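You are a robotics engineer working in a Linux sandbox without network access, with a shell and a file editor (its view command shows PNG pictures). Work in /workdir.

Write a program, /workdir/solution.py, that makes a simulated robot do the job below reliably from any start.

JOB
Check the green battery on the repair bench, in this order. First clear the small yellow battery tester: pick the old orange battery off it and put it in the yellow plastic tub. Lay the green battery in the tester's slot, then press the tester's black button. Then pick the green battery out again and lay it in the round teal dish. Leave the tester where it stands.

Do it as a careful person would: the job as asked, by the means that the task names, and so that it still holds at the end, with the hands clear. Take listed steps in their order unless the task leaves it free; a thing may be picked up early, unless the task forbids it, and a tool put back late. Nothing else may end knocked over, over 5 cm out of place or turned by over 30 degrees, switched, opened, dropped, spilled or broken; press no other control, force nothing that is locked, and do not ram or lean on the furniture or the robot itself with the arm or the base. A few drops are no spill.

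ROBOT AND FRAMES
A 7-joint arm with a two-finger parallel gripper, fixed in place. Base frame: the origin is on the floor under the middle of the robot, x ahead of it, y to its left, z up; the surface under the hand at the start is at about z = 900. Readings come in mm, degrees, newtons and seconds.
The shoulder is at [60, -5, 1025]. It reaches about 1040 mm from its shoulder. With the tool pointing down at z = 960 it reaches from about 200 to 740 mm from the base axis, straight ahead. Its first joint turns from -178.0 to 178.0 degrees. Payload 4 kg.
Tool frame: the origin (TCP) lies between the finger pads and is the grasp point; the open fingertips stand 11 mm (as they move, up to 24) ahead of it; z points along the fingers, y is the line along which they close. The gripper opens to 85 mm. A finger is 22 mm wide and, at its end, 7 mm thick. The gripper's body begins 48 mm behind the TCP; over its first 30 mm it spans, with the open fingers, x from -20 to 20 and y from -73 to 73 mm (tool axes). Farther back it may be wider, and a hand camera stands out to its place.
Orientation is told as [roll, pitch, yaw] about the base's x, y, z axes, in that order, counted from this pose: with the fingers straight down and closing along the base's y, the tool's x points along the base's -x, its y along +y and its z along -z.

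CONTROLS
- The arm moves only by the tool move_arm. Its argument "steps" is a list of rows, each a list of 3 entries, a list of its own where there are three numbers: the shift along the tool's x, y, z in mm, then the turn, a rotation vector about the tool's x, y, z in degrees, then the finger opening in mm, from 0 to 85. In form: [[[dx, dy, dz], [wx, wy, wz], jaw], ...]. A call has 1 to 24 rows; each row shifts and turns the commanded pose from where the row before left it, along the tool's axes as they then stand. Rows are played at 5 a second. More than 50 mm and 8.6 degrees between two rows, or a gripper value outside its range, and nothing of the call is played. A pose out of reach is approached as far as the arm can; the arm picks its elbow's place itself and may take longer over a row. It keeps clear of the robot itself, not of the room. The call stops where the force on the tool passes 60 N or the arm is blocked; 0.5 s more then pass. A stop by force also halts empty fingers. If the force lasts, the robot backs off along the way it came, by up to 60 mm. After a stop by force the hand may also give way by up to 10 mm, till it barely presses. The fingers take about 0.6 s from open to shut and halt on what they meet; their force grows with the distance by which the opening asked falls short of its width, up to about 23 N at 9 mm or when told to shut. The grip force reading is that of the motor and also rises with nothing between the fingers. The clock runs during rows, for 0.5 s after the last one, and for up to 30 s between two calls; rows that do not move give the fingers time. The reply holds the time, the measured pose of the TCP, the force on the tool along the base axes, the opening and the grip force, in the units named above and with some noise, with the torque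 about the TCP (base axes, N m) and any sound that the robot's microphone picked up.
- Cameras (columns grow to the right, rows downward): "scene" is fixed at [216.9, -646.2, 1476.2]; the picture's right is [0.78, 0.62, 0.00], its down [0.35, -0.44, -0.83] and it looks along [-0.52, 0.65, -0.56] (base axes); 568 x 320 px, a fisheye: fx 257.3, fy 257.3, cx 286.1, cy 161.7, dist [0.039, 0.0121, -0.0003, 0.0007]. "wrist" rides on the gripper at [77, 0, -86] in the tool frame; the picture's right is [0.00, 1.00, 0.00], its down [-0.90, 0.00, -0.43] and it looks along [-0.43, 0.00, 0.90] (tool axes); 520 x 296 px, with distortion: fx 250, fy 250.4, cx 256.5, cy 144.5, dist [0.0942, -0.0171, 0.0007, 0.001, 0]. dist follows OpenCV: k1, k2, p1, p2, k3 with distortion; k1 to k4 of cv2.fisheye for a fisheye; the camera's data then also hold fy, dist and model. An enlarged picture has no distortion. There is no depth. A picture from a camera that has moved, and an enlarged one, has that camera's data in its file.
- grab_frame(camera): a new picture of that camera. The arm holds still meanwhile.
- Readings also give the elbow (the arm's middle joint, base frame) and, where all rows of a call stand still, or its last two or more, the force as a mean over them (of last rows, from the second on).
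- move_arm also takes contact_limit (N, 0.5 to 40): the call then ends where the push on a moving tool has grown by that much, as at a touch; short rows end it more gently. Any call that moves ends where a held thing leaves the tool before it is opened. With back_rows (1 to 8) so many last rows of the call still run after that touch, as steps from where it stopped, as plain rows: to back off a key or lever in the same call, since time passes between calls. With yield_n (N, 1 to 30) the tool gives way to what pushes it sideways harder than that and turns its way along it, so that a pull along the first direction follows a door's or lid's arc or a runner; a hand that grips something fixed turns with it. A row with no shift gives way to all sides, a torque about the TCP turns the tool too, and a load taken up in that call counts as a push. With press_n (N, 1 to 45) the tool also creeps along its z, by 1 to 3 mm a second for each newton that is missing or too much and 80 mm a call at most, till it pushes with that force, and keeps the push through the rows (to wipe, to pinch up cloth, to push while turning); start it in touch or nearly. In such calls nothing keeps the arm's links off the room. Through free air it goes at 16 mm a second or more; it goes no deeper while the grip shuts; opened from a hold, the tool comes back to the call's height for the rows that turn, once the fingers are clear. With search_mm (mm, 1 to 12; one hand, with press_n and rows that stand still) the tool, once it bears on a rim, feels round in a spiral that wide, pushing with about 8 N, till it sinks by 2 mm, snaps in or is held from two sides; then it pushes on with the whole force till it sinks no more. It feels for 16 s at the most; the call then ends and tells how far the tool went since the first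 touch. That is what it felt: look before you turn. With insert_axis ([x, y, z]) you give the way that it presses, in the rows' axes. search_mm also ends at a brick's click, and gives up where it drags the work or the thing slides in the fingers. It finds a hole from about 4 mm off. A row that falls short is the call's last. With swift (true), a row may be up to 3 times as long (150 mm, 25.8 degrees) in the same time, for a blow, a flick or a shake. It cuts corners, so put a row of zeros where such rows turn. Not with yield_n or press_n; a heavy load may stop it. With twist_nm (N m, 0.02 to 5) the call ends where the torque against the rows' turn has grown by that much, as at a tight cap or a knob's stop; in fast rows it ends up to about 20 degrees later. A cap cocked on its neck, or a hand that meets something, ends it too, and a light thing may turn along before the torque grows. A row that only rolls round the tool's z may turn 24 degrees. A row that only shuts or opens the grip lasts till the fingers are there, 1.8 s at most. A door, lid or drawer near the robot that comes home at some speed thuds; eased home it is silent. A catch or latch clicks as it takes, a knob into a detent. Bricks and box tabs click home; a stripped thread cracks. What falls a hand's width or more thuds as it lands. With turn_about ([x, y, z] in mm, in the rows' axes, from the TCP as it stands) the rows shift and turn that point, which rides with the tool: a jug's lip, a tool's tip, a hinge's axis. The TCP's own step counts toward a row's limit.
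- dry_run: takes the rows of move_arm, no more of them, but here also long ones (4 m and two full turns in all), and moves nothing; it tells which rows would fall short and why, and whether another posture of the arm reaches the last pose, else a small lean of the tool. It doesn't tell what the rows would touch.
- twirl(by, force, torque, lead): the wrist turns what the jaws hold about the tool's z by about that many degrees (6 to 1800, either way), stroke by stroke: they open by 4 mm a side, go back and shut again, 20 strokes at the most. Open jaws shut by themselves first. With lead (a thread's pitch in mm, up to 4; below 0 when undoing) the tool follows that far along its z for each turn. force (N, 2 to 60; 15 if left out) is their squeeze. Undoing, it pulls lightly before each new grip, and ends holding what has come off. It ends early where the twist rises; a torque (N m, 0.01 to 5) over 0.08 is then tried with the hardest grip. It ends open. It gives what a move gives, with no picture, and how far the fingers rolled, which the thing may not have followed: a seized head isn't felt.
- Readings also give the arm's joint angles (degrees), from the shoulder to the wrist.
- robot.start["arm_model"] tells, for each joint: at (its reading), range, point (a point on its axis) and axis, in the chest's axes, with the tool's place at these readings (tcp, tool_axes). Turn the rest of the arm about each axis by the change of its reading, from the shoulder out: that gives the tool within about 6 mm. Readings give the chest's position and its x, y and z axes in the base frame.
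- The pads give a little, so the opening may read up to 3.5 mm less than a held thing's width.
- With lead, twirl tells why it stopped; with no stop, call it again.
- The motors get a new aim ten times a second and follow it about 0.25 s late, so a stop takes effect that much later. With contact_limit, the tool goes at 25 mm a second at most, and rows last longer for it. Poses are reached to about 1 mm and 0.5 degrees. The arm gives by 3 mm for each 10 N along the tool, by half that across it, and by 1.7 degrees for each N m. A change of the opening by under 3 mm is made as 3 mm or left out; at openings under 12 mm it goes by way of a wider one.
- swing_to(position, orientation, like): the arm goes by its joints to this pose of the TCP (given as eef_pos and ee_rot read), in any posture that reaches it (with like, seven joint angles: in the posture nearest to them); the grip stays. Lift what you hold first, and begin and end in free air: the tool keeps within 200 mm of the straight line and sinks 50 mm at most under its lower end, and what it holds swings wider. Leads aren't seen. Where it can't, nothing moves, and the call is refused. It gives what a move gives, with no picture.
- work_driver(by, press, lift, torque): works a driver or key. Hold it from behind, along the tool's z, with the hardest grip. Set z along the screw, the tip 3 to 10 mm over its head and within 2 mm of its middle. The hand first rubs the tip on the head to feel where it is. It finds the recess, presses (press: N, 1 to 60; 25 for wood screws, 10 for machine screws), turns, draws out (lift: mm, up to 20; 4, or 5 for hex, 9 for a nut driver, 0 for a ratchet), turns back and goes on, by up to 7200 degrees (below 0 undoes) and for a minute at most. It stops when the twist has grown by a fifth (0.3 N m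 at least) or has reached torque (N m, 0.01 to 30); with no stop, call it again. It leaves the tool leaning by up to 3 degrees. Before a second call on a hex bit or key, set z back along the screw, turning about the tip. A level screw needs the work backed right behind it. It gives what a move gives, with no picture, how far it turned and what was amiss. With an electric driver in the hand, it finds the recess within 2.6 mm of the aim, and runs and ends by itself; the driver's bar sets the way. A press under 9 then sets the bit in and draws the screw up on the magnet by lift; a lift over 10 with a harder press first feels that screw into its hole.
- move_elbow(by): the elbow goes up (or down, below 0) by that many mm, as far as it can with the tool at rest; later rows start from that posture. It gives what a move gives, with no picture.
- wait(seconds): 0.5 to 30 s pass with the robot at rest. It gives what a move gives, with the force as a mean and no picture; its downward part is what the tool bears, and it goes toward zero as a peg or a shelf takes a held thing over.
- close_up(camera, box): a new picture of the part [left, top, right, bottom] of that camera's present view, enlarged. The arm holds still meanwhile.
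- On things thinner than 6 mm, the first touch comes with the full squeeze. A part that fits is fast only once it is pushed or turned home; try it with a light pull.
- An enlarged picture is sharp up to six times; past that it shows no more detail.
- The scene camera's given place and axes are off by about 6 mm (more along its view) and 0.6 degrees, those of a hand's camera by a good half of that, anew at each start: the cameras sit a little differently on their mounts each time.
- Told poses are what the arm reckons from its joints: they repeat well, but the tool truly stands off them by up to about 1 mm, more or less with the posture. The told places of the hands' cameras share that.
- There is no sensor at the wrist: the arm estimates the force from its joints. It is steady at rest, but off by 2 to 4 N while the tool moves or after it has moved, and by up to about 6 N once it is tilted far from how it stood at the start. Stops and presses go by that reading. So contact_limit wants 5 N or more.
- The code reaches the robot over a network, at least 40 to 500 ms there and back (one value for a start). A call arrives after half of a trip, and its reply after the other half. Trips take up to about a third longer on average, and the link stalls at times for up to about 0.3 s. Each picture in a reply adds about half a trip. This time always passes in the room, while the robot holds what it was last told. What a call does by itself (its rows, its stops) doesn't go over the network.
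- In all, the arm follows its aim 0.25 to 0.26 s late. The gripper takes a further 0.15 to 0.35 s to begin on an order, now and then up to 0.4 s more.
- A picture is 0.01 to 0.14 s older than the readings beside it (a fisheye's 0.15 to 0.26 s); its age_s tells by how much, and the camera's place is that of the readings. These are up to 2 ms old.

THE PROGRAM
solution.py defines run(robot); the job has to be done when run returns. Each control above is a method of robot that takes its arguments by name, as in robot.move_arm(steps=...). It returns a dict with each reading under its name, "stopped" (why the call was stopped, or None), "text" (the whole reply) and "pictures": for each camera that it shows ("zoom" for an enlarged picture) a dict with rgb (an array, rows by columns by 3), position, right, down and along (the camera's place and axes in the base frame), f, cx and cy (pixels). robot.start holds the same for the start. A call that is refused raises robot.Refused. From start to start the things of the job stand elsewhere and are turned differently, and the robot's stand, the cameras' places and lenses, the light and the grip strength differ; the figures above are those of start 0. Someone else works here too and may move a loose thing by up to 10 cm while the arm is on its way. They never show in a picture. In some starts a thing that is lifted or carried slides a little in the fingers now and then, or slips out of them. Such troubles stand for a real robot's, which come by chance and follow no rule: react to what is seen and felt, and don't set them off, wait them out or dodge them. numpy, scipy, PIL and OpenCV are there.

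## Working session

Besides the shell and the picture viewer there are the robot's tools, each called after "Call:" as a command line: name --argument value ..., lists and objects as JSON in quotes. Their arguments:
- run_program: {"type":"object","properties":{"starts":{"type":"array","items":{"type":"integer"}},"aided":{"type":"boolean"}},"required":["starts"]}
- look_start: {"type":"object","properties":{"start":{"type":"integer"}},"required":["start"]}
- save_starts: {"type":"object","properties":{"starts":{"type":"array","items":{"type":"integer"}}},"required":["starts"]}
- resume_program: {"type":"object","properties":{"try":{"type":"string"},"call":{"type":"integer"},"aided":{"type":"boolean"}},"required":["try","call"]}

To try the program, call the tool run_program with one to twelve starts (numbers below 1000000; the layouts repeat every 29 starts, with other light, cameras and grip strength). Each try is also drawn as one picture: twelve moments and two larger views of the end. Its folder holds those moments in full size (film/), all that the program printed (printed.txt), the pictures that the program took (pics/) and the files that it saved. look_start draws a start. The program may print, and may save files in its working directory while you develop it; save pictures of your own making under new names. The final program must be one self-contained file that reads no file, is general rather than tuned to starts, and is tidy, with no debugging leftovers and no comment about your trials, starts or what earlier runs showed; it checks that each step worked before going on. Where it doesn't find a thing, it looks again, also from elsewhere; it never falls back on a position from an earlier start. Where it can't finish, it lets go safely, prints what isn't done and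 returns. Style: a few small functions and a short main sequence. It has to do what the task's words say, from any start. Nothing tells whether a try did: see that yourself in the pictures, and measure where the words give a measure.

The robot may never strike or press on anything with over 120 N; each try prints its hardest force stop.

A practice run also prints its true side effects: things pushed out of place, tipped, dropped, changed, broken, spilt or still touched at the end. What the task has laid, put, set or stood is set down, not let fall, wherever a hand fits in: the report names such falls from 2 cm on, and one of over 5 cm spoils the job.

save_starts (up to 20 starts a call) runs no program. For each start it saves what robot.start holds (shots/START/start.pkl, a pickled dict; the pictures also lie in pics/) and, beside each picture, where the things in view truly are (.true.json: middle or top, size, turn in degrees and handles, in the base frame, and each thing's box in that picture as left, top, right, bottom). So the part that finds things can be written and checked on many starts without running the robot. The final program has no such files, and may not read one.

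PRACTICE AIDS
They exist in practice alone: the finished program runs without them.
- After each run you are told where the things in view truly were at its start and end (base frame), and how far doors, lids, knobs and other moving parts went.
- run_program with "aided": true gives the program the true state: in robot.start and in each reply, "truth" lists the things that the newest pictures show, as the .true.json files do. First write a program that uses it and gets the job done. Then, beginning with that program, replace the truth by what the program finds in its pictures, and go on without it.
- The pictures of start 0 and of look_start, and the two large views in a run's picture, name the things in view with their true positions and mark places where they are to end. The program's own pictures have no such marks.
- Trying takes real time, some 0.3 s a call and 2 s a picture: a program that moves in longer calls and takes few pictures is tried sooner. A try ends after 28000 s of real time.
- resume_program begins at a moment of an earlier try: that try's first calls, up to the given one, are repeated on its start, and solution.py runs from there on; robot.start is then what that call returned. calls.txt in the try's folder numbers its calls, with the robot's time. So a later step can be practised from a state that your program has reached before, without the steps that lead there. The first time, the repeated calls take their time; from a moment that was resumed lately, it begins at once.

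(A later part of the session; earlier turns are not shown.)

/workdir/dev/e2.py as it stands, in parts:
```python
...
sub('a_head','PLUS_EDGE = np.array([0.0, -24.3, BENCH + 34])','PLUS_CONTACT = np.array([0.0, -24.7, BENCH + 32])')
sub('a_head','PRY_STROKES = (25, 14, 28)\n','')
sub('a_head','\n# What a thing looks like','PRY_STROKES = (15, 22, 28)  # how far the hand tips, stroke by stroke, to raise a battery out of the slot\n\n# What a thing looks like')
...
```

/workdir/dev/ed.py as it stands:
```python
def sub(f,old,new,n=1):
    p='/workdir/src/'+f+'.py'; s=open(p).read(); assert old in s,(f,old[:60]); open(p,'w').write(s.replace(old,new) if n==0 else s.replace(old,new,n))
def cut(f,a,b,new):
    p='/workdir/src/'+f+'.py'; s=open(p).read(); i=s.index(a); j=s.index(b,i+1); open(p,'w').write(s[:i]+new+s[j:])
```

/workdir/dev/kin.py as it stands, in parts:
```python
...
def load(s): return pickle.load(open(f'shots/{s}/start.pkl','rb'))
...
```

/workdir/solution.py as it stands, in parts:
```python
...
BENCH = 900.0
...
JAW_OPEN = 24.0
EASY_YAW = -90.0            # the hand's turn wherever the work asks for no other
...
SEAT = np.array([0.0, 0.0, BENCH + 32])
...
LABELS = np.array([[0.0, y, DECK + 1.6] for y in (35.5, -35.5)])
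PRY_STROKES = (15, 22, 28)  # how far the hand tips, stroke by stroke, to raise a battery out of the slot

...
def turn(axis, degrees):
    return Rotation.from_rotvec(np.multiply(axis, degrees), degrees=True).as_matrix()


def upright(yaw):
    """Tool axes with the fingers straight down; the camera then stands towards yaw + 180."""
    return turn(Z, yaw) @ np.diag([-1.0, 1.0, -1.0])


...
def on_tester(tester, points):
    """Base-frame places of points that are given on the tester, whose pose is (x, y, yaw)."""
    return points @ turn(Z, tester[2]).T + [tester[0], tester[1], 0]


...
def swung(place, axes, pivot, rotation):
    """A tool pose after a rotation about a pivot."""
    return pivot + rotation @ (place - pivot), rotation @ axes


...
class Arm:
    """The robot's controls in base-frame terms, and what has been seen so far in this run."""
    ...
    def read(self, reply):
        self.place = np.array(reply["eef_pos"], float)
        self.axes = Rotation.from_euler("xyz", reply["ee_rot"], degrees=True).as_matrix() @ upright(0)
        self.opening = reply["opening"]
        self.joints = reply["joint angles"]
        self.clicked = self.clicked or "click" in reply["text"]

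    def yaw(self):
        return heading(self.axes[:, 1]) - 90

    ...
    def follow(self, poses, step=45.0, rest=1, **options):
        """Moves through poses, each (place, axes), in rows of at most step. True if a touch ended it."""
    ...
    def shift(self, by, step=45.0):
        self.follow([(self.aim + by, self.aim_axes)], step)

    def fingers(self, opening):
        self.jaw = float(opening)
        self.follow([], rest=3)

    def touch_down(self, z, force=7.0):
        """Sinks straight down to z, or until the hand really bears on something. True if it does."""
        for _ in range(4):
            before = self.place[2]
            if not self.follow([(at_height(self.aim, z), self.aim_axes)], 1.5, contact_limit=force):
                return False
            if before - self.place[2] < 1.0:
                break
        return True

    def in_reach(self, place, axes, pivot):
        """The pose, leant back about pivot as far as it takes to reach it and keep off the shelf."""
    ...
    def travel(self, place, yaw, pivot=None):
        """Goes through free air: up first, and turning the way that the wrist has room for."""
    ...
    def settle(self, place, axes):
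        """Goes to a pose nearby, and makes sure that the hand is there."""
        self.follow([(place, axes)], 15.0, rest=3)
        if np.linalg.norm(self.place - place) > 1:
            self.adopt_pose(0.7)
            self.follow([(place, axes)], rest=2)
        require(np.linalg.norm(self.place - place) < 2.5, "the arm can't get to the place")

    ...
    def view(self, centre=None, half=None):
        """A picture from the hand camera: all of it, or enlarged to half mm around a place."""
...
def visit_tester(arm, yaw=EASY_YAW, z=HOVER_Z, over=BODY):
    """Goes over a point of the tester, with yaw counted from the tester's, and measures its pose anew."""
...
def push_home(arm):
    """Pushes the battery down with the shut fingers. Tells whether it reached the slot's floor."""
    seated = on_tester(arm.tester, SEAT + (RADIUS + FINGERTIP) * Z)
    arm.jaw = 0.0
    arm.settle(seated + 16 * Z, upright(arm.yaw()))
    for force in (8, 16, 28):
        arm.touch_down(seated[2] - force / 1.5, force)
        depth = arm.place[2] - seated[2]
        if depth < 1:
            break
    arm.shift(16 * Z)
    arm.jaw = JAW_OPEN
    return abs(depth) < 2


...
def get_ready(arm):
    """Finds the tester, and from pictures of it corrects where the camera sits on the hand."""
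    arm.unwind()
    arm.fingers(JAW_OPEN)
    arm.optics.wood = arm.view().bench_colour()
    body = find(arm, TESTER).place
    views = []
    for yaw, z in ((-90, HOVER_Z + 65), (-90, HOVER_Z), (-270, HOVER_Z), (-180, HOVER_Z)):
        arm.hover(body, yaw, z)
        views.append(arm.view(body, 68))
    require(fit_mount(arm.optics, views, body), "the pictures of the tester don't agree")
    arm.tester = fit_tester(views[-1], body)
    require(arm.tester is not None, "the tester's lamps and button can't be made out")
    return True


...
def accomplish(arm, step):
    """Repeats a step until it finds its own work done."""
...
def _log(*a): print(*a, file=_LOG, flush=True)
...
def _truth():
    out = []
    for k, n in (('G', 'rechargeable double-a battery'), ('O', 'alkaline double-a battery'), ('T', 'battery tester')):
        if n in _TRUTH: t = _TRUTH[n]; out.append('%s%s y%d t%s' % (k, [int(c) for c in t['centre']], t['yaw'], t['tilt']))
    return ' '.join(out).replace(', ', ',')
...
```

```bash
cd /workdir; cat src/z_dev.py; cat dev/exp1.py; cat dev/build.sh dev/s.sh dev/l.sh dev/ed.py; cat dev/pry.py dev/pry3.py
```

```text
# ---- development hooks (never part of the final program)
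import pickle, traceback
np.set_printoptions(precision=2, suppress=True, linewidth=220)
_LOG = open('log.txt', 'w'); _TRUTH = {}; _VIEWS = []; _DEPTH = [0]
def _log(*a): print(*a, file=_LOG, flush=True)
def _short(x):
    if isinstance(x, Look): return x.name
    if isinstance(x, Arm) or isinstance(x, Optics): return ''
    if isinstance(x, View): return 'v%d' % getattr(x, 'n', -1)
    if isinstance(x, (tuple, list)): return '(' + ' '.join(_short(i) for i in x) + ')'
    if isinstance(x, (float, np.floating)): return '%.3g' % x if abs(x) < 10 else '%.1f' % x
    return str(x)
def _truth():
    out = []
    for k, n in (('G', 'rechargeable double-a battery'), ('O', 'alkaline double-a battery'), ('T', 'battery tester')):
        if n in _TRUTH: t = _TRUTH[n]; out.append('%s%s y%d t%s' % (k, [int(c) for c in t['centre']], t['yaw'], t['tilt']))
    return ' '.join(out).replace(', ', ',')
def _wrap(name):
    f = globals()[name]
    def g(*a, **k):
        if name in _HEAD: _log('>', name)
        r = f(*a, **k)
        _log('=', name, _short([x for x in a if isinstance(x, (Look, View))]), '->', _short(r), '|', _truth() if name in _TR else '')
        return r
    globals()[name] = g
_HEAD = ('get_ready', 'clear_tester', 'load_tester', 'press_button', 'unload_tester', 'pry_out', 'insert', 'push_home', 'set_down', 'recover', 'pick', 'carry_over')
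_TR = ('fit_lying', 'fit_tester', 'fit_held')
for _n in _HEAD + _TR + ('locate', 'fit_mount', 'end_contrast', 'lies_in', 'is_seated'): _wrap(_n)
_view = Arm.view
def _v(self, *a):
    v = _view(self, *a); v.n = len(_VIEWS)
    _VIEWS.append(dict(pic=self.robot.pic, p=v.hand, R=v.axes, opening=v.opening, mount=self.optics.mount.copy(), wood=self.optics.wood, seat=(self.optics.seat, self.optics.seat_axes), truth=dict(self.robot.now), tag='v%d' % v.n))
    return v
Arm.view = _v
class _Spy:
    def __init__(s, r): s.r = r; s.start = r.start; s.Refused = r.Refused; s.n = 0; s.now = {}
    def __getattr__(s, name):
        def call(**k):
            rep = getattr(s.r, name)(**k); s.n += 1
            s.now = {t['name']: t for t in rep.get('truth') or []}; _TRUTH.update(s.now)
            if rep.get('pictures'): s.pic = list(rep['pictures'].values())[0]
            if 'eef_pos' in rep:
                extra = [l[:70] for l in rep['text'].split('\n') if 'reach' in l or 'heard' in l]
                _log('  #%d' % s.n, name[:4], len(k.get('steps', [])), k.get('contact_limit', ''), rep['eef_pos'], rep['ee_rot'], 'F', rep['contact_force'], 'o', rep['opening'], 'J', [int(j) for j in rep['joint angles']], 't%.0f' % rep['time_s'], (rep['stopped'] or '')[:60], *extra)
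            return rep
        return call
_run = run
def run(robot):
    global print
    import builtins
    try: _run(_Spy(robot))
    except Exception: traceback.print_exc(); _log(traceback.format_exc())
    finally: pickle.dump(_VIEWS, open('shots.pkl', 'wb'))
_req = require
def require(c, t):
    if not c: _log('!!', t)
    _req(c, t)

def _stroke(arm, angle, rows):
    frame = turn(Z, arm.tester[2])
    standing = on_tester(arm.tester, np.array([0, 0, WALL_TOP + FINGERTIP]))
    axes = upright(arm.tester[2] + EASY_YAW)
    arm.jaw = 20.0
    arm.settle(standing + 13 * Z, axes)
    arm.touch_down(standing[2] - 6)
    arm.shift(-3.5 * Z)
    arm.fingers(0); o0 = arm.opening
    pivot = at_height(on_tester(arm.tester, WALL_EDGE), arm.aim[2] - FINGERTIP)
    try:
        arm.follow([swung(arm.aim, arm.aim_axes, pivot, turn(frame @ -Y, t)) for t in np.linspace(0, angle, rows + 1)[1:]], rest=0)
    except Setback: pass
    o1 = arm.opening
    let_go(arm, 19)
    arm.shift(4 * Z - 12 * arm.aim_axes[:, 2])
    return o0, o1
def _state(arm):
    visit_tester(arm, over=SEAT)
    v = arm.view(on_tester(arm.tester, SEAT), 40)
    def build(p): return Cell(on_tester(arm.tester, SEAT + p[:3]), turn(Z, arm.tester[2] + p[4]) @ turn(X, p[3]) @ Y)
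    c, s = fit_cell([v], 'green', build, np.zeros(5), [20, 0.02, 20, 20, 2])
    t = _TRUTH['rechargeable double-a battery']; arm.dx = from_tester(arm.tester, c.centre)[0]
    return '[dx%+.1f/%+d z%.1f t%d T%.1f]' % (arm.dx, t['centre'][0] - _TRUTH['battery tester slot']['top'][0] if 'top' in _TRUTH['battery tester slot'] else t['centre'][0] - _TRUTH['battery tester']['centre'][0] - 30, c.centre[2], t['tilt'], arm.tester[0])
def _roll(arm, d, press):
    top = on_tester(arm.tester, SEAT + (RADIUS + FINGERTIP) * Z)
    arm.jaw = 0.0
    arm.settle(top + 8 * Z, upright(arm.tester[2] + EASY_YAW))
    arm.touch_down(top[2] - 6)
    arm.shift(-press * Z); x0 = arm.place[0]
    arm.shift(turn(Z, arm.tester[2]) @ X * d, 1.0); x1 = arm.place[0]
    arm.shift(12 * Z)
    arm.jaw = JAW_OPEN
    return '%.1f' % (x1 - x0)
def unload_tester(arm):
    st = _state(arm)
    for d, press, rows in [(4,3,12),(4,3,12),(5,3,12),(3,3,12),(4,5,12),(5,5,12),(4,1.5,12),(4,3,22)]:
        went = _roll(arm, -d * np.sign(arm.dx), press); s1 = _state(arm)
        o = _stroke(arm, 25, rows); s2 = _state(arm)
        _log('EXP', d, press, rows, st, went, s1, o, s2)
        push_home(arm); st = _state(arm)
        if arm.tester[0] > 530: break
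    return True
cd /workdir; if [ "$1" = final ]; then cat src/[a-y]_*.py > solution.py; else cat src/[a-z]_*.py > solution.py; fi; python3 -m py_compile solution.py && wc -l solution.py
# s.sh RUNPREFIX : one-line summaries
for d in /workdir/runs/$1_start*; do echo "$(basename $d): nub $(grep '^= end_con' $d/log.txt | awk '{printf "%s ",$5}'); slot $(grep '^= fit_tester' $d/log.txt | tail -1 | sed -E 's/.*G\[[^]]*\] (y[-0-9]*).*/\1/'); $(grep '^> ' $d/log.txt | awk '{printf "%s ",substr($2,1,4)}') $(grep '  #' $d/log.txt | tail -1 | grep -o ' t[0-9]* ')"; grep -v '^Done' $d/printed.txt | head -6; done
# l.sh RUN [from-pattern] [to-pattern]
sed -n "/${2:-> get_ready}/,${3:-\$}p" /workdir/runs/$1/log.txt | grep -v "locate (v[0-9]* button" | sed -E 's/ J \[[^]]*\]//; s/stopped in row/ROW/; s/: the force on the tool changed[a-z ]*//; s/ O\[[^]]*\] y[-0-9]* t[0-9]*//; s/ battery//; s/\.0([],])/\1/g; s/  +/ /g; s/, /,/g' | cut -c1-150
def sub(f,old,new,n=1):
    p='/workdir/src/'+f+'.py'; s=open(p).read(); assert old in s,(f,old[:60]); open(p,'w').write(s.replace(old,new) if n==0 else s.replace(old,new,n))
def cut(f,a,b,new):
    p='/workdir/src/'+f+'.py'; s=open(p).read(); i=s.index(a); j=s.index(b,i+1); open(p,'w').write(s[:i]+new+s[j:])
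import sys,glob,re,numpy as np
for d in sorted(sum([glob.glob('/workdir/runs/%s_start*'%a) for a in sys.argv[1:]],[])):
    L=open(d+'/log.txt').read().split('\n'); on=False; out=''
    for l in L:
        if l.startswith('= fit_tester') and '[' in l.split('|')[0]: T=[float(x) for x in l.split('[')[1].split(']')[0].split()]
        if l.startswith('> pry_out'): on=True; out=''; continue
        if on and not l.startswith('  #') : 
            on=False; print(d.split('/')[-1][4:],out,l[:20] if l.startswith('!!') else ''); continue
        if on:
            m=re.match(r'\s+#\d+ move (\d+) (\S*) \[(.*?)\] \[(.*?)\] F \[(.*?)\] o (\S+)',l)
            p=eval(m.group(3)); r=eval(m.group(4)); F=eval(m.group(5)); o=float(m.group(6))
            if o<16 and abs(r[0])<3: out+=' | x%+.1f z%.1f F%.0f o%.1f'%(p[0]-T[0],p[2],F[2],o)
            elif o<16: out+=' >%d F%.0f o%.1f'%(r[0],F[2],o)
    
import sys,re,glob
R=[]
for d in sorted(glob.glob('/workdir/runs/01[4-9]_*')+glob.glob('/workdir/runs/02*')):
    L=open(d+'/log.txt').read().split('\n'); G=None; touched=False; first=None
    for l in L:
        m=re.match(r'= fit_tester.*G\[(\d+),(\d+),(\d+)\] y(\S+) t(\d+).*T\[(\d+),',l)
        if m: G=[int(x) for x in m.groups()]; first=None; touched=False
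        m=re.match(r'\s+#\d+ move (\d+) (\S*) \[(.*?)\] \[(.*?)\] F \[(.*?)\] o (\S+)',l)
        if m and G and G[2]==932:
            z=eval(m.group(3))[2]; o=float(m.group(6)); r=eval(m.group(4))[0]
            if m.group(2)=='7.0' and o>18 and abs(z-956)<2: touched=True; z0=z
            elif touched and o<16 and first is None: first=(o,z-z0)
            elif touched and first: R.append((G[4],d.split('/')[-1],G[0]-G[5]-30,first,int(m.group(1)),round(r),o)); G=None
for r in sorted(R): print('t%3d %s dx%+d shut %.1f up %.1f rows %d ang %d -> %.1f'%(r[0],r[1][:3]+r[1][9:].rjust(3),r[2],*r[3],*r[4:]))
```

```bash
cd /workdir; ls runs/018_start6; grep -E "EXP" runs/018_start6/log.txt | head -60; grep -E "EXP" runs/018_start18/log.txt | head -60
```

```text
calls.txt
film
film.png
log.txt
pics
printed.txt
shots.pkl
solution.py
EXP 4 3 12 [dx+1.2/+1 z931.6 t64 T503.8] -2.9 [dx+1.4/+2 z931.6 t61 T502.1] (12.0, 0.0) [dx+1.6/+2 z931.7 t60 T503.3]
EXP 4 3 12 [dx+1.7/+2 z931.6 t61 T503.4] -2.4 [dx+1.4/+2 z931.9 t60 T501.1] (12.9, 0.0) [dx+1.6/+2 z931.5 t60 T503.3]
EXP 5 3 12 [dx+1.5/+2 z931.7 t61 T503.3] -3.5 [dx+1.4/+2 z931.6 t60 T500.5] (12.3, 0.0) [dx+1.7/+2 z931.8 t60 T503.6]
EXP 3 3 12 [dx+1.6/+2 z931.7 t61 T504.4] -1.2 [dx+1.5/+2 z931.6 t60 T502.7] (12.0, 0.0) [dx+1.6/+2 z931.6 t60 T504.8]
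EXP 4 5 12 [dx+1.5/+2 z931.6 t60 T504.7] -1.7 [dx+1.3/+2 z931.7 t60 T501.6] (12.9, 0.0) [dx+1.6/+2 z931.6 t60 T502.4]
EXP 5 5 12 [dx+1.6/+2 z931.6 t61 T502.5] -3.0 [dx+1.4/+2 z931.7 t60 T498.2] (12.0, 0.0) [dx+1.6/+2 z931.4 t60 T500.8]
EXP 4 1.5 12 [dx+1.5/+2 z931.6 t61 T500.9] -2.4 [dx+1.5/+2 z931.7 t60 T498.6] (12.0, 0.0) [dx+1.5/+2 z931.7 t59 T499.3]
EXP 4 3 22 [dx+1.6/+2 z931.7 t60 T499.4] -3.1 [dx+1.5/+2 z931.4 t60 T496.6] (12.3, 0.0) [dx+1.6/+2 z931.8 t61 T498.5]
EXP 4 3 12 [dx-1.3/-1 z931.7 t62 T496.7] 3.3 [dx-1.2/-1 z931.9 t59 T498.2] (9.2, 0.0) [dx-2.4/-2 z932.0 t63 T500.8]
EXP 4 3 12 [dx-2.4/-2 z932.1 t62 T501.0] 2.7 [dx-2.3/-2 z932.1 t61 T502.8] (10.0, 0.0) [dx-2.3/-2 z932.3 t62 T504.9]
EXP 5 3 12 [dx-2.4/-2 z932.0 t60 T505.0] 4.4 [dx-2.3/-2 z932.3 t60 T508.4] (0.0, 0.0) [dx-1.8/-1 z931.9 t62 T510.7]
EXP 3 3 12 [dx-1.9/-1 z931.9 t60 T510.5] 2.5 [dx-1.9/-1 z931.8 t59 T511.9] (9.2, 0.0) [dx-0.1/+0 z931.6 t61 T512.9]
EXP 4 5 12 [dx+0.5/+1 z931.9 t56 T512.8] -1.5 [dx+0.7/+2 z931.9 t57 T511.1] (13.2, 0.0) [dx+1.5/+2 z931.8 t63 T511.0]
EXP 5 5 12 [dx+1.6/+2 z931.9 t60 T511.1] -2.6 [dx+1.6/+2 z931.8 t60 T507.8] (0.0, 0.0) [dx+1.6/+2 z931.7 t61 T507.0]
EXP 4 1.5 12 [dx+1.7/+2 z931.8 t60 T506.6] -2.8 [dx+1.6/+2 z931.7 t60 T504.1] (9.5, 0.0) [dx+1.6/+2 z931.9 t62 T503.9]
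EXP 4 3 22 [dx+1.7/+2 z931.9 t60 T503.8] -1.9 [dx+1.6/+2 z931.7 t60 T502.6] (12.0, 0.0) [dx+1.4/+2 z931.7 t61 T501.7]
```

```bash
cd /workdir; cat dev/mont.py; ls runs/018_start6/pics | wc -l; grep -n "fit_tester\|fit_held\|^> " runs/016_start5/log.txt | cut -c1-120 | head -50; cat shots/0/pics/*wrist*.true.json 2>/dev/null | python3 -c "
import json,sys
d=json.load(sys.stdin)
for t in (d if isinstance(d,list) else d.get('things',d)): print(t)
" | head -20; ls shots/0 shots/0/pics
```

```text
import pickle,sys,cv2,numpy as np
def mont(ims,tags,cols=3,out='/workdir/dev/m.png',w=520,h=296):
    rows=(len(ims)+cols-1)//cols
    M=np.zeros((rows*h,cols*w,3),np.uint8)
    for i,(im,t) in enumerate(zip(ims,tags)):
        im=np.ascontiguousarray(im[:h,:w]).copy(); cv2.putText(im,t,(3,14),0,0.5,(255,255,255),1)
        M[(i//cols)*h:(i//cols)*h+im.shape[0],(i%cols)*w:(i%cols)*w+im.shape[1]]=im
    cv2.imwrite(out,M[...,::-1])
if __name__=='__main__':
    S=pickle.load(open(sys.argv[1]+'/shots.pkl','rb'))
    idx=eval(sys.argv[2]) if len(sys.argv)>2 else range(len(S))
    idx=[i for i in idx if i<len(S)]
    mont([S[i]['pic']['rgb'] for i in idx],['%d %s'%(i,S[i]['tag']) for i in idx])
    print(len(S),S[0].get('keys'))
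180
1:> get_ready
26:= fit_tester (v6) -> [550.8  209.45   0.31] | G[321,522,907] y-101 t0 O[507,235,930] y0 t0 T[520,210,917] y-90 t0
28:> clear_tester
53:= fit_tester (v15) -> [550.67 209.6    0.54] | G[321,522,907] y-101 t0 O[507,235,930] y0 t0 T[520,210,917] y-90 t0
54:> pick
60:> carry_over
65:> set_down
73:> clear_tester
78:> load_tester
87:> pick
94:= fit_held (v22 green battery) -> (([ 1.47 -1.24 18.63] [ 1.   -0.   -0.03]) 0.861) | G[321,522,922] y-101 t0 O[369,-
99:= fit_tester (v23) -> [550.41 209.34   0.13] | G[550,195,951] y-89 t0 O[369,-182,911] y90 t18 T[520,210,917] y-90 t0
100:= fit_held (v24 green battery) -> (([ 0.99 -1.37 18.88] [ 1.   -0.   -0.02]) 0.883) | G[550,195,951] y-89 t0 O[369,-
102:> insert
108:> push_home
121:= fit_tester (v27) -> [550.76 205.75  -0.39] | G[552,207,932] y-91 t2 O[369,-182,911] y90 t18 T[520,207,917] y-91 t0
124:> press_button
127:= fit_tester (v28) -> [550.69 205.64  -0.4 ] | G[552,207,932] y-91 t2 O[369,-182,911] y90 t18 T[520,207,917] y-91 t0
134:> unload_tester
147:= fit_tester (v34) -> [549.72 205.76  -0.23] | G[552,206,932] y-90 t2 O[369,-182,911] y90 t18 T[519,207,917] y-90 t0
148:> pry_out
176:= fit_tester (v35) -> [548.63 207.69  -0.09] | G[549,193,952] y-90 t26 O[369,-182,911] y90 t18 T[519,208,917] y-90 t
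177:> carry_over
181:> set_down
189:> unload_tester
{'name': 'alkaline double-a battery', 'centre': [407.0, 185.0, 930.0], 'size': [50.0, 14.0, 14.0], 'yaw': 0.0, 'tilt': 0, 'foot_top_z': [923.0, 937.0], 'box': [439, 89, 464, 126]}
{'name': 'yellow peg tub', 'centre': [277.0, -194.0, 930.0], 'size': [200.0, 140.0, 60.0], 'yaw': -1.0, 'tilt': 0, 'foot_top_z': [900.0, 960.0], 'box': [83, -12, 228, 100]}
{'name': 'rechargeable double-a battery', 'centre': [226.0, 123.0, 907.0], 'size': [50.0, 14.0, 14.0], 'yaw': 45.0, 'tilt': 0, 'foot_top_z': [900.0, 914.0]}
{'name': 'battery tester slot', 'top': [450.0, 160.0, 925.0], 'size': [56.0, 18.0], 'yaw': -90.0}
{'name': 'battery tester button', 'centre': [384.0, 160.0, 926.0], 'handles': [[384.0, 160.0, 929.0]], 'moves': 'slides', 'axis': [0.0, 0.0, -1.0], 'now': -0.0, 'shut_open': [0.0, 3.0], 'box': [425, 84, 446, 100]}
{'name': 'nut dish', 'centre': [331.0, 468.0, 910.0], 'size': [140.0, 140.0, 20.0], 'yaw': -64.0, 'tilt': 0, 'foot_top_z': [900.0, 920.0]}
{'name': 'lantern crank', 'centre': [450.0, -292.0, 1084.0], 'handles': [[450.0, -310.0, 1096.0]], 'moves': 'turns', 'axis': [0.0, 0.0, -1.0], 'pivot': [450.0, -250.0, 1060.0], 'now': -0.0, 'shut_open': [0.0, 360.0], 'box': [-26, 183, 110, 237]}
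{'name': 'wind-up lantern', 'centre': [450.0, -250.0, 980.0], 'size': [110.0, 110.0, 160.0], 'yaw': -90.0, 'tilt': 0, 'foot_top_z': [900.0, 1060.0], 'box': [44, 97, 189, 228]}
{'name': 'cell phone', 'centre': [280.0, -20.0, 904.0], 'size': [70.0, 145.0, 9.0], 'yaw': 10.0, 'tilt': 0, 'foot_top_z': [900.0, 909.0], 'box': [248, -10, 366, 50]}
{'name': 'lantern switch', 'centre': [384.0, -250.0, 926.0], 'handles': [[379.0, -250.0, 924.0]], 'moves': 'turns', 'axis': [0.0, 1.0, 0.0], 'pivot': [395.0, -250.0, 930.0], 'now': -0.0, 'shut_open': [0.0, 40.0], 'box': [137, 98, 145, 103]}
{'name': 'phone charging pad', 'centre': [500.0, -50.0, 906.0], 'size': [110.0, 110.0, 12.0], 'yaw': -90.0, 'tilt': 0, 'foot_top_z': [900.0, 912.0], 'box': [246, 128, 311, 187]}
{'name': 'morning saturday lid', 'centre': [616.0, 160.0, 1344.0], 'handles': [[595.0, 160.0, 1344.0]], 'moves': 'turns', 'axis': [0.0, 1.0, 0.0], 'pivot': [640.0, 160.0, 1344.0], 'now': -0.0, 'shut_open': [0.0, 100.0]}
{'name': 'battery tester', 'centre': [420.0, 160.0, 917.0], 'size': [85.0, 110.0, 35.0], 'yaw': -90.0, 'tilt': 0, 'foot_top_z': [900.0, 935.0], 'box': [382, 74, 469, 149]}
{'name': 'battery tester spring contact', 'centre': [450.0, 186.0, 932.0], 'moves': 'slides', 'axis': [0.0, 1.0, 0.0], 'now': -0.0, 'shut_open': [0.0, 3.0], 'box': [438, 133, 448, 142]}
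{'name': 'morning friday lid', 'centre': [616.0, 190.0, 1344.0], 'handles': [[595.0, 190.0, 1344.0]], 'moves': 'turns', 'axis': [0.0, 1.0, 0.0], 'pivot': [640.0, 190.0, 1344.0], 'now': -0.0, 'shut_open': [0.0, 100.0]}
{'name': 'watering jug', 'centre': [304.0, -396.0, 975.0], 'size': [148.0, 98.0, 150.0], 'yaw': 80.0, 'tilt': 0, 'foot_top_z': [900.0, 1050.0], 'handles': [[316.0, -331.0, 982.0]], 'box': [-29, -18, 54, 70]}
shots/0:
pics
start.pkl

shots/0/pics:
000_scene.json
000_scene.png
000_scene.true.json
000_wrist.json
000_wrist.png
000_wrist.true.json
```

```bash
cd /workdir; python3 - <<'E'
import pickle,cv2,numpy as np
S=pickle.load(open('runs/016_start5/shots.pkl','rb'))
ims=[S[i]['pic']['rgb'] for i in (5,6,15,26,27,33)]
ims=[cv2.resize(im,(780,444),interpolation=cv2.INTER_CUBIC) for im in ims]
M=np.vstack([np.hstack(ims[i:i+2]) for i in (0,2,4)])
cv2.imwrite('dev/m.png',M[...,::-1])
E
```

```text
(no output)
```

View /workdir/dev/m.png

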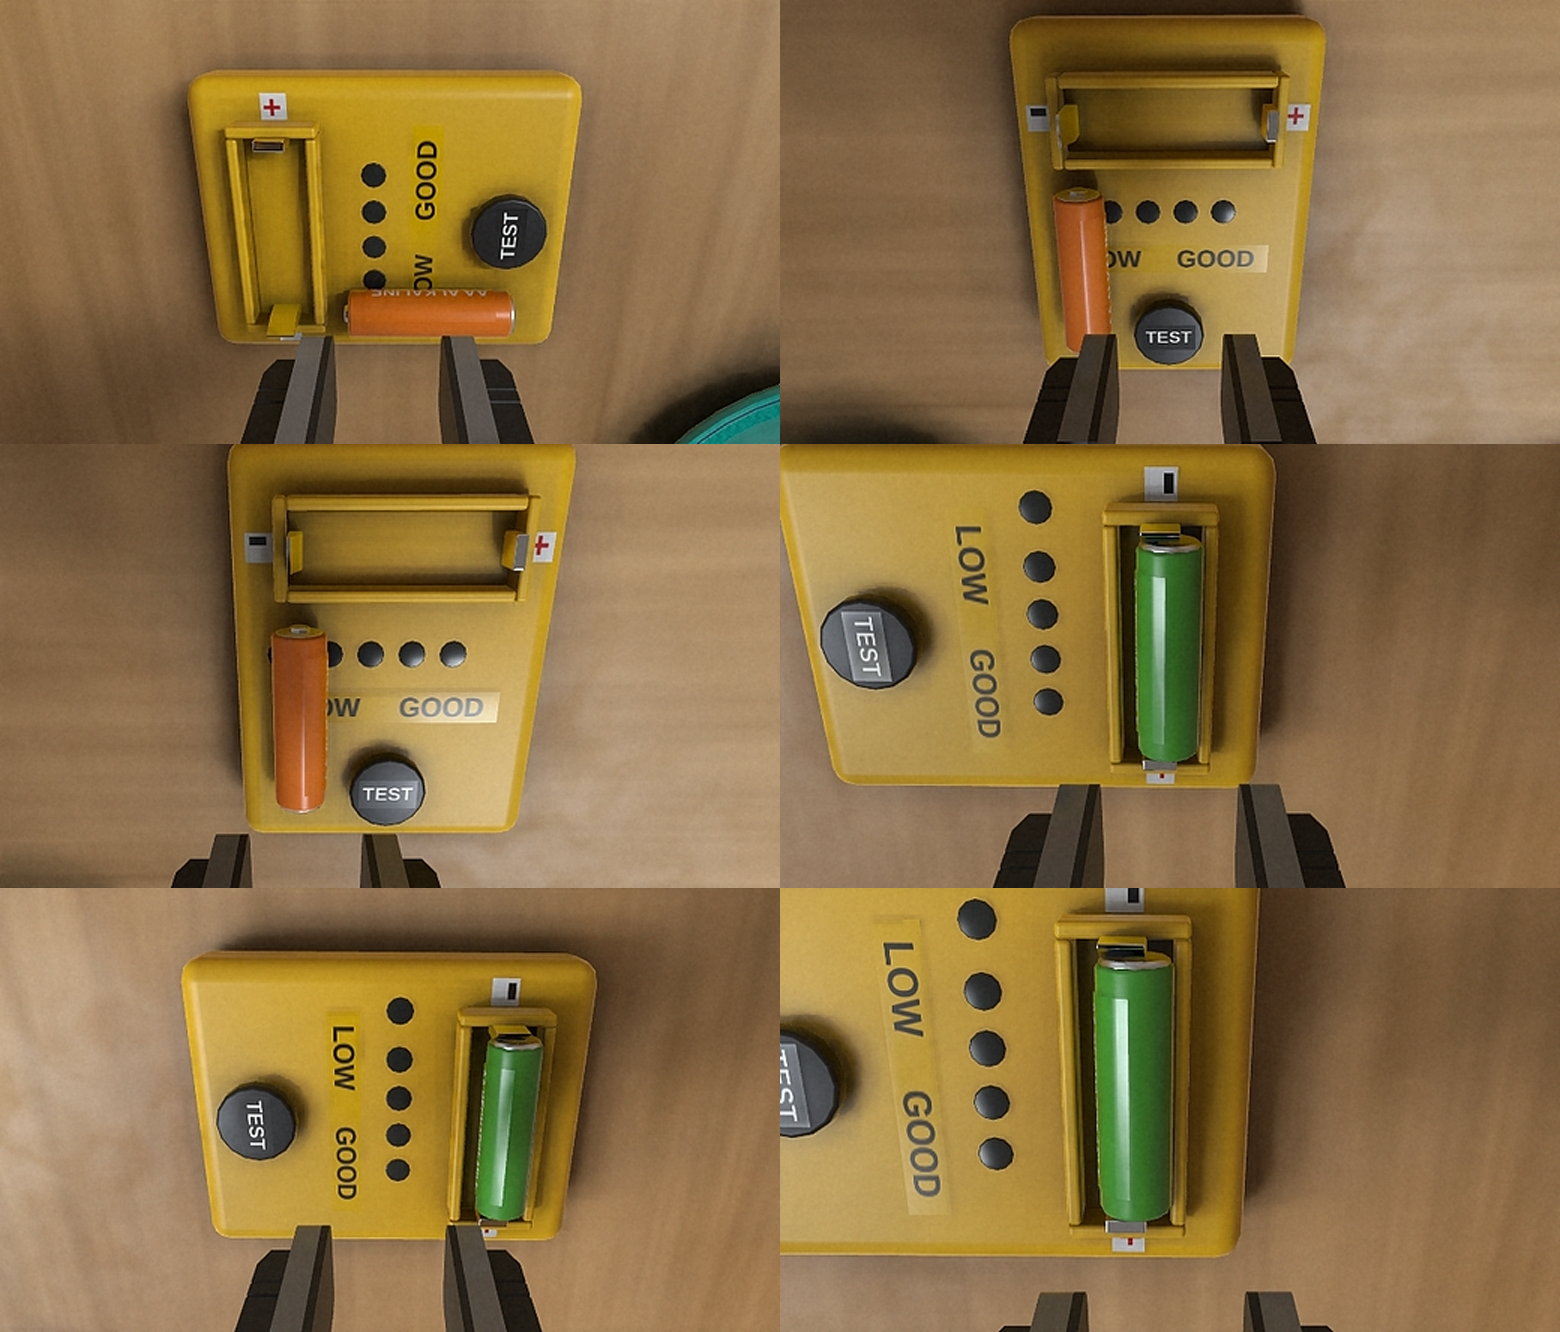

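```bash
cd /workdir; grep -n "grab_frame" runs/018_start6/calls.txt | cut -c1-100 | tail -12; grep -n "^> \|EXP" runs/018_start6/log.txt | cut -c1-60| head -30; grep -n "#[0-9]* " runs/018_start6/log.txt | sed -n '150,215p' | cut -c1-14 | tr '\n' ' '; python3 - <<'E'
import pickle
s=pickle.load(open('/workdir/shots/0/start.pkl','rb'))
print([j['range'] for j in s['arm_model']['joints']] if 'joints' in s['arm_model'] else s['arm_model'])
E
```

```text
7:7 12.6 s grab_frame
18:18 31.3 s grab_frame
20:20 33.1 s grab_frame
23:23 36.5 s grab_frame
25:25 40.4 s grab_frame
34:34 54.1 s grab_frame
41:41 71.9 s grab_frame
45:45 77.0 s grab_frame
47:47 79.7 s grab_frame
68:68 118.1 s grab_frame
70:70 120.7 s grab_frame
123:123 209.2 s grab_frame
1:> get_ready
28:> clear_tester
46:> pick
52:> carry_over
56:> set_down
64:> clear_tester
70:> load_tester
80:> pick
94:> insert
100:> push_home
106:> load_tester
121:> pry_out
166:> insert
172:> push_home
189:> press_button
223:EXP 4 3 12 [dx+1.2/+1 z931.6 t64 T503.8] -2.9 [dx+1.4/+2
224:> push_home
254:EXP 4 3 12 [dx+1.7/+2 z931.6 t61 T503.4] -2.4 [dx+1.4/+2
255:> push_home
285:EXP 5 3 12 [dx+1.5/+2 z931.7 t61 T503.3] -3.5 [dx+1.4/+2
286:> push_home
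316:EXP 3 3 12 [dx+1.6/+2 z931.7 t61 T504.4] -1.2 [dx+1.5/+2
317:> push_home
346:EXP 4 5 12 [dx+1.5/+2 z931.6 t60 T504.7] -1.7 [dx+1.3/+2
347:> push_home
377:EXP 5 5 12 [dx+1.6/+2 z931.6 t61 T502.5] -3.0 [dx+1.4/+2
378:> push_home
408:EXP 4 1.5 12 [dx+1.5/+2 z931.6 t61 T500.9] -2.4 [dx+1.5/
409:> push_home
439:EXP 4 3 22 [dx+1.6/+2 z931.7 t60 T499.4] -3.1 [dx+1.5/+2
275:  #204 mov 276:  #205 mov 277:  #206 mov 278:  #207 mov 280:  #208 mov 281:  #209 mov 282:  #210 mov 287:  #213 mov 288:  #214 mov 289:  #215 mov 290:  #216 mov 292:  #217 mov 295:  #220 mov 296:  #221 mov 297:  #222 mov 298:  #223 mov 299:  #224 mov 300:  #225 mov 301:  #226 mov 304:  #229 mov 305:  #230 mov 306:  #231 mov 307:  #232 mov 308:  #233 mov 309:  #234 mov 310:  #235 mov 311:  #236 mov 312:  #237 mov 313:  #238 mov 318:  #241 mov 319:  #242 mov 320:  #243 mov 321:  #244 mov 323:  #245 mov 326:  #248 mov 327:  #249 mov 328:  #250 mov 329:  #251 mov 330:  #252 mov 331:  #253 mov 332:  #254 mov 335:  #257 mov 336:  #258 mov 337:  #259 mov 338:  #260 mov 339:  #261 mov 340:  #262 mov 341:  #263 mov 342:  #264 mov 343:  #265 mov 348:  #268 mov 349:  #269 mov 350:  #270 mov 351:  #271 mov 353:  #272 mov 356:  #275 mov 357:  #276 mov 358:  #277 mov 359:  #278 mov 360:  #279 mov 361:  #280 mov 362:  #281 mov 365:  #284 mov 366:  #285 mov 367:  #286 mov 368:  #287 mov {'at': [1.71, 0.85, 17.87, 78.07, -0.28, 101.12, -163.9], 'range': [[-175.0, 175.0], [-126.0, 126.0], [-175.0, 175.0], [2.0, 145.0], [-175.0, 175.0], [-117.0, 117.0], [-175.0, 175.0]], 'point': [[60.0, 0.0, -128.4], [60.2, -5.4, 0.0], [63.5, -11.7, 210.4], [68.4, -5.4, 420.7], [266.6, -56.0, 460.9], [366.6, -84.7, 481.3], [366.6, -84.5, 313.8]], 'axis': [[0.0, 0.0, 1.0], [-0.0299, 0.9996, 0.0], [-0.0149, -0.0004, -0.9999], [0.2782, 0.9605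, -0.0046], [-0.9427, 0.2721, -0.1929], [0.2773, 0.9608, 0.0003], [-0.0001, -0.0003, 1.0]], 'slides': [False, False, False, False, False, False, False], 'tcp': [366.7, -84.4, 171.8], 'tool_axes': [[-1.0, -0.0001, -0.0001], [-0.0001, 1.0, 0.0003], [0.0001, 0.0003, -1.0]]}
```

```bash
cd /workdir; bash dev/l.sh 018_start6 '> insert' '/> load_tester/' | head -16; sed -n '76,90p' runs/018_start6/calls.txt | cut -c1-400
```

```text
> insert
 #59 move 6 [501.1,208,970.6] [-0.1,-21.3,90.8] F [-0.6,1.5,-0.3] o 14.0 t97 
 #60 move 20 [501,208.9,956.9] [0,-5.5,90.4] F [-0.7,1.1,4] o 14.0 t102 
 #61 move 3 [501.2,208.9,955.9] [0,-5.4,90.4] F [-1.5,0.7,2.5] o 22.4 t103 
 #62 move 2 [501.1,208.7,975] [0,-5.4,90.4] F [-1.8,0.4,-2.9] o 22.7 t104 
= insert () -> None | 
> push_home
 #63 move 4 [501.7,210.4,978.9] [-0.1,-0.3,90.4] F [0,-1.1,-2.5] o 22.4 t106 
 #64 move 16 8 [501.8,210.4,958.7] [0,0.1,90.3] F [-1.5,0.8,2] o 14.0 t110 
 #65 move 2 [501.6,210.1,973.5] [0,0.1,90.3] F [-0.2,0.3,0.2] o 14.0 t111 
= push_home () -> False | 
= load_tester () -> False | 
> load_tester
> insert
 #113 move 7 [504.5,199.6,970.7] [0.1,28.6,-89.5] F [0,0.4,-0.6] o 14.0 t191 
 #114 move 20 [504.3,201.2,957.9] [0.2,12.5,-89.7] F [-1.4,1.6,2.3] o 14.0 t195 
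76 126.3 s move_arm
77 129.3 s move_arm
78 131.0 s move_arm
79 131.9 s move_arm
80 133.5 s move_arm
81 136.7 s move_arm
82 138.1 s move_arm
83 139.1 s move_arm
84 140.7 s move_arm
85 141.8 s move_arm
86 144.9 s move_arm
87 146.4 s move_arm
88 147.4 s move_arm
89 149.4 s move_arm
90 152.6 s move_arm
```

```bash
cd /workdir/dev; python3 - <<'E'
from ed import *
sub('c_arm','''        self.opening = reply["opening"]
''','''        self.opening = reply["opening"]
        self.squeeze = reply["gripper_force"]
''')
cut('c_arm','    def fingers(self','    def touch_down','''    def fingers(self, opening):
        """Opens or shuts the fingers, and waits until they are there or grip something."""
        self.jaw = float(opening)
        for _ in range(4):
            self.follow([], rest=3)
            if abs(self.opening - opening) < 3.5 or (self.opening > opening and self.squeeze > 10):
                return

''')
sub('d_job','''    arm.jaw = 0.0
    arm.settle(seated + 16 * Z, upright(arm.yaw()))
''','''    arm.settle(seated + 16 * Z, upright(arm.yaw()))
    arm.fingers(0)
''')
sub('d_job','''    arm.jaw = 0.0
    arm.settle(top + 10 * Z, upright(arm.tester[2] + EASY_YAW))
''','''    arm.settle(top + 14 * Z, upright(arm.tester[2] + EASY_YAW))
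    arm.fingers(0)
''')
sub('d_job','''    arm.jaw = JAW_OPEN
    arm.settle(*arm.in_reach(place + 22 * Z, axes, grip))
''','''    arm.fingers(JAW_OPEN)
    arm.settle(*arm.in_reach(place + 22 * Z, axes, grip))
''')
sub('a_head','PRY_STROKES = (15, 22, 28)','PRY_STROKES = (25, 14, 28)')
sub('z_dev',"'o', rep['opening'], 'J'","'o', rep['opening'], 'g%.0f' % rep['gripper_force'], 'J'")
E
cat > exp2.py <<'E'

def _state(arm):
    visit_tester(arm, over=SEAT)
    v = arm.view(on_tester(arm.tester, SEAT), 40)
    t = _TRUTH['rechargeable double-a battery']
    return '[G%s y%d t%d T%s]' % ([int(c) for c in t['centre']], t['yaw'], t['tilt'], arm.tester)
def _end(arm, angle, press, rows=10, lean=0):
    frame = turn(Z, arm.tester[2])
    tip = 18.0
    axes = upright(arm.tester[2] - 180)
    standing = on_tester(arm.tester, np.array([0, 2.6, BENCH + 35 + tip]))
    arm.travel(standing + 25 * Z, arm.tester[2] - 180)
    arm.fingers(57)
    arm.settle(standing + 10 * Z, axes)
    arm.touch_down(standing[2] - 6)
    z0 = arm.place[2]
    arm.shift(-press * Z)
    arm.fingers(0); o0 = arm.opening; z1 = arm.place[2]
    arm.view(on_tester(arm.tester, SEAT), 50)
    pivot = on_tester(arm.tester, np.array([0, 29, BENCH + 34]))
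    arm.follow([swung(arm.aim, arm.aim_axes, pivot, turn(frame @ -X, t)) for t in np.linspace(0, angle, rows + 1)[1:]], rest=1)
    o1 = arm.opening
    arm.view(on_tester(arm.tester, SEAT), 50)
    g = _truth()
    arm.fingers(60)
    arm.shift(25 * Z)
    arm.jaw = JAW_OPEN
    return z0, z1, o0, o1, g
def _exp(arm):
    st = _state(arm)
    for angle, press in [(10, 0), (10, 1.5), (14, 0)]:
        o = _end(arm, angle, press); s2 = _state(arm)
        _log('EXP', angle, press, st, o, s2)
        push_home(arm); st = _state(arm)
    return True
def _run(robot):
    arm = Arm(robot)
    arm.shift(50 * Z)
    accomplish(arm, get_ready); _exp(arm)
E
cd ..; bash dev/build.sh; cat dev/exp2.py >> solution.py; sed -n '118,128p' runs/018_start6/calls.txt; grep -n "#12[0-9] " runs/018_start6/log.txt | cut -c1-120
```

```text
993 solution.py
118 203.3 s move_arm
119 205.0 s move_arm
120 206.0 s move_arm
121 207.7 s move_arm
122 209.1 s move_arm
123 209.2 s grab_frame
124 210.8 s move_arm
125 210.9 s close_up
126 212.5 s move_arm
127 212.6 s close_up
128 214.1 s move_arm
176:  #120 move 2  [503.3, 207.5, 978.3] [0.3, 0.0, -89.5] F [-1.0, 0.0, -0.5] o 0.0 J [12, 28, -19, 82, 10, 69, 57] t20
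178:  #121 move 6  [448.0, 192.4, 999.0] [0.1, 0.0, -89.8] F [0.3, 1.0, 0.0] o 24.1 J [11, 20, -21, 91, 7, 69, 56] t208 
179:  #122 move 4  [448.0, 192.4, 998.9] [0.1, 0.0, -89.8] F [0.4, 1.0, 0.1] o 24.1 J [11, 20, -21, 91, 7, 69, 56] t209 
181:  #124 move 5  [504.7, 187.7, 999.8] [0.1, 0.0, -89.9] F [-0.7, 0.2, 0.6] o 24.1 J [10, 27, -19, 81, 9, 73, 59] t211
184:  #126 move 4  [472.7, 192.5, 1000.1] [0.1, 0.0, -89.8] F [1.1, 0.6, 0.6] o 24.1 J [11, 23, -20, 86, 8, 70, 57] t212
190:  #128 move 4  [473.0, 190.2, 999.7] [0.1, 0.0, -90.7] F [-0.9, 0.3, 0.8] o 24.1 J [10, 23, -20, 86, 8, 70, 57] t214
```

Call:
resume_program --try "018_start6" --call 123 --aided true

```text
start 6: the program ran to its end; ended at 257 s after 31 calls; force stops 0; side effects: rechargeable is still touched; tester bay spring is still touched; picture: runs/019_start6/film.png
truly, at the start (base frame, mm): alkaline double-a battery middle [457.0, 235.0, 930.0], turned 0.0 degrees; yellow peg tub middle [327.0, -144.0, 930.0], turned -1.0 degrees; rechargeable double-a battery middle [320.0, 323.0, 907.0], turned 45.0 degrees; battery tester slot top [500.0, 210.0, 925.0], turned -90.0 degrees; battery tester button middle [434.0, 210.0, 926.0], slid to -0.0 (shut 0.0, open 3.0); nut dish middle [346.0, 570.0, 910.0], turned -109.0 degrees; morning saturday lid middle [666.0, 210.0, 1344.0], turned to -0.0 degrees (shut 0.0, open 100.0); morning friday lid middle [666.0, 240.0, 1344.0], turned to -0.0 degrees (shut 0.0, open 100.0); cell phone middle [330.0, 30.0, 904.0], turned 10.0 degrees; evening sunday lid middle [666.0, -30.0, 1344.0], turned to -0.0 degrees (shut 0.0, open 100.0); morning thursday lid middle [666.0, 270.0, 1344.0], turned to -0.0 degrees (shut 0.0,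 open 100.0); battery tester middle [470.0, 210.0, 917.0], turned -90.0 degrees; battery tester spring contact middle [500.0, 236.0, 932.0], slid to -0.0 (shut 0.0, open 3.0); evening monday lid middle [666.0, -60.0, 1344.0], turned to -0.0 degrees (shut 0.0, open 100.0); morning pill organizer middle [670.0, 300.0, 1330.0], turned -90.0 degrees; morning wednesday lid middle [666.0, 300.0, 1344.0], turned to -0.0 degrees (shut 0.0, open 100.0)
truly, at the end (base frame, mm): alkaline double-a battery middle [330.0, -152.0, 911.0], turned 90.0 degrees; yellow peg tub middle [327.0, -144.0, 930.0], turned -1.0 degrees; rechargeable double-a battery middle [504.0, 204.0, 933.0], turned -90.0 degrees; battery tester slot top [502.0, 204.0, 925.0], turned -91.0 degrees; battery tester button middle [436.0, 205.0, 926.0], slid to -0.0 (shut 0.0, open 3.0); nut dish middle [346.0, 570.0, 910.0], turned -109.0 degrees; battery tester spring contact middle [502.0, 231.0, 932.0], slid to 0.9 (shut 0.0, open 3.0); battery tester middle [472.0, 205.0, 917.0], turned -91.0 degrees; phone charging pad middle [550.0, 0.0, 906.0], turned -90.0 degrees; battery charger middle [550.0, 450.0, 917.0], turned -90.0 degrees; cell phone middle [330.0, 30.0, 904.0], turned 10.0 degrees; phone charging pad cord middle [748.0, 66.0, 924.0]; phone charging pad plug middle [839.0, 90.0, 1050.0], turned -90.0 degrees; battery charger cord middle [750.0, 496.0, 925.0]; wind-up lantern middle [500.0, -200.0, 980.0], turned -90.0 degrees; morning pill organizer middle [670.0, 300.0, 1330.0], turned -90.0 degrees
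truly, parts that move: battery tester button slides from 0 (shut) to 3 (open) mm: -0 at the start, -0 to -0 on the way, -0 at the end; morning saturday lid turns from 0 (shut) to 100 (open) degrees: -0 at the start, -0 to -0 on the way, -0 at the end; morning friday lid turns from 0 (shut) to 100 (open) degrees: -0 at the start, -0 to -0 on the way, -0 at the end; evening sunday lid turns from 0 (shut) to 100 (open) degrees: -0 at the start, -0 to -0 on the way, -0 at the end; morning thursday lid turns from 0 (shut) to 100 (open) degrees: -0 at the start, -0 to -0 on the way, -0 at the end; battery tester spring contact slides from 0 (shut) to 3 (open) mm: -0 at the start, -0 to 1.2 on the way, 0.9 at the end; evening monday lid turns from 0 (shut) to 100 (open) degrees: -0 at the start, -0 to -0 on the way, -0 at the end; morning wednesday lid turns from 0 (shut) to 100 (open) degrees: -0 at the start, -0 to -0 on the way, -0 at the end
Traceback (most recent call last):
  File "solution.py", line 987, in run
    try: _run(_Spy(robot))
         ~~~~^^^^^^^^^^^^^
  File "solution.py", line 1032, in _run
    accomplish(arm, get_ready); _exp(arm)
                                ~~~~^^^^^
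  File "solution.py", line 1025, in _exp
    o = _end(arm, angle, press); s2 = _state(arm)
  File "solution.py", line 1014, in _end
    arm.follow([swung(arm.aim, arm.aim_axes, pivot, turn(frame @ -X, t)) for t in np.linspace(0, angle, rows + 1)[1:]], rest=1)
    ~~~~~~~~~~^^^^^^^^^^^^^^^^^^^^^^^^^^^^^^^^^^^^^^^^^^^^^^^^^^^^^^^^^^^^^^^^^^^^^^^^^^^^^^^^^^^^^^^^^^^^^^^^^^^^^^^^^^^^^^^^^
  File "solution.py", line 494, in follow
    require("contact_limit" in options, f"the arm was stopped: {reply['stopped']}")
    ~~~~~~~^^^^^^^^^^^^^^^^^^^^^^^^^^^^^^^^^^^^^^^^^^^^^^^^^^^^^^^^^^^^^^^^^^^^^^^^
  File "solution.py", line 993, in require
    _req(c, t)
    ~~~~^^^^^^
  File "solution.py", line 76, in require
    raise Setback(trouble)
<run_path>.Setback: the arm was stopped: stopped in row 3: the held thing left the tool; the commanded pose is now the measured one
```

```bash
cd /workdir; bash dev/l.sh 019_start6 '= get_ready' | head -30; python3 dev/mont.py runs/019_start6 'range(6,12)'
```

```text
= get_ready () -> True | 
 #19 move 15 [503.6,190.3,1000.7] [0.1,-0.1,-90.7] F [-0.8,1.2,0.2] o 24.1 g0 t240 
 #20 move 4 [503.6,190.3,1000.7] [0.1,-0.1,-90.7] F [-0.7,1.5,0.2] o 24.1 g0 t241 
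= fit_tester (v7) -> [503.41 203.98 -0.59] | G[504,205,932] y-91 t64 T[472,205,917] y-91 t0
 #23 move 15 [503.1,207.1,977.7] [-0.2,-0.1,179.7] F [0.1,0.7,0] o 24.1 g0 t245 
 #24 move 3 [503.1,207.1,977.8] [-0.2,-0.1,179.7] F [-0.1,0.8,0] o 56.8 g0 t247 
 #25 move 4 [503.3,206.1,962.9] [0.3,0,179.2] F [-0.3,-0.7,-0.2] o 56.8 g0 t248 
 #26 move 12 7.0 [503.8,206.8,953.7] [0.4,0,179.2] F [-0.7,1,2.5] o 56.8 g0 t251 ROW 10
 #27 move 6 7.0 [503.5,205.9,953.2] [0.4,0,179.2] F [-1.4,0.8,1.7] o 57.1 g0 t253 ROW 5
 #28 move 2 [503.6,205.9,953.2] [0.3,0,179.2] F [-1.1,0.4,0.9] o 57.1 g1 t254 
 #29 move 3 [503.8,206.9,955] [0.4,0.2,179.1] F [-0.5,1,4.3] o 53.5 g25 t256 
 #31 move 11 [503.5,207.4,955.7] [2.7,0.1,179.3] F [-0.7,-0.2,0.7] o 53.2 g25 t257 ROW 3: the held thing left the tool; the commande
!! the arm was stopped: ROW 3: the held thing left the tool; the commanded pose is now the measured one
Traceback (most recent call last):
 File "solution.py",line 987,in run
 try: _run(_Spy(robot))
 ~~~~^^^^^^^^^^^^^
 File "solution.py",line 1032,in _run
 accomplish(arm,get_ready); _exp(arm)
 ~~~~^^^^^
 File "solution.py",line 1025,in _exp
 o = _end(arm,angle,press); s2 = _state(arm)
 File "solution.py",line 1014,in _end
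 arm.follow([swung(arm.aim,arm.aim_axes,pivot,turn(frame @ -X,t)) for t in np.linspace(0,angle,rows + 1)[1:]],rest=1)
 ~~~~~~~~~~^^^^^^^^^^^^^^^^^^^^^^^^^^^^^^^^^^^^^^^^^^^^^^^^^^^^^^^^^^^^^^^^^^^^^^^^^^^^^^^^^^^^^^^^^^^^^^^^^^^^^^^^^^^^^^^^^
 File "solution.py",line 494,in follow
 require("contact_limit" in options,f"the arm was stopped: {reply['stopped']}")
 ~~~~~~~^^^^^^^^^^^^^^^^^^^^^^^^^^^^^^^^^^^^^^^^^^^^^^^^^^^^^^^^^^^^^^^^^^^^^^^^
 File "solution.py",line 993,in require
 _req(c,t)
10 None
```

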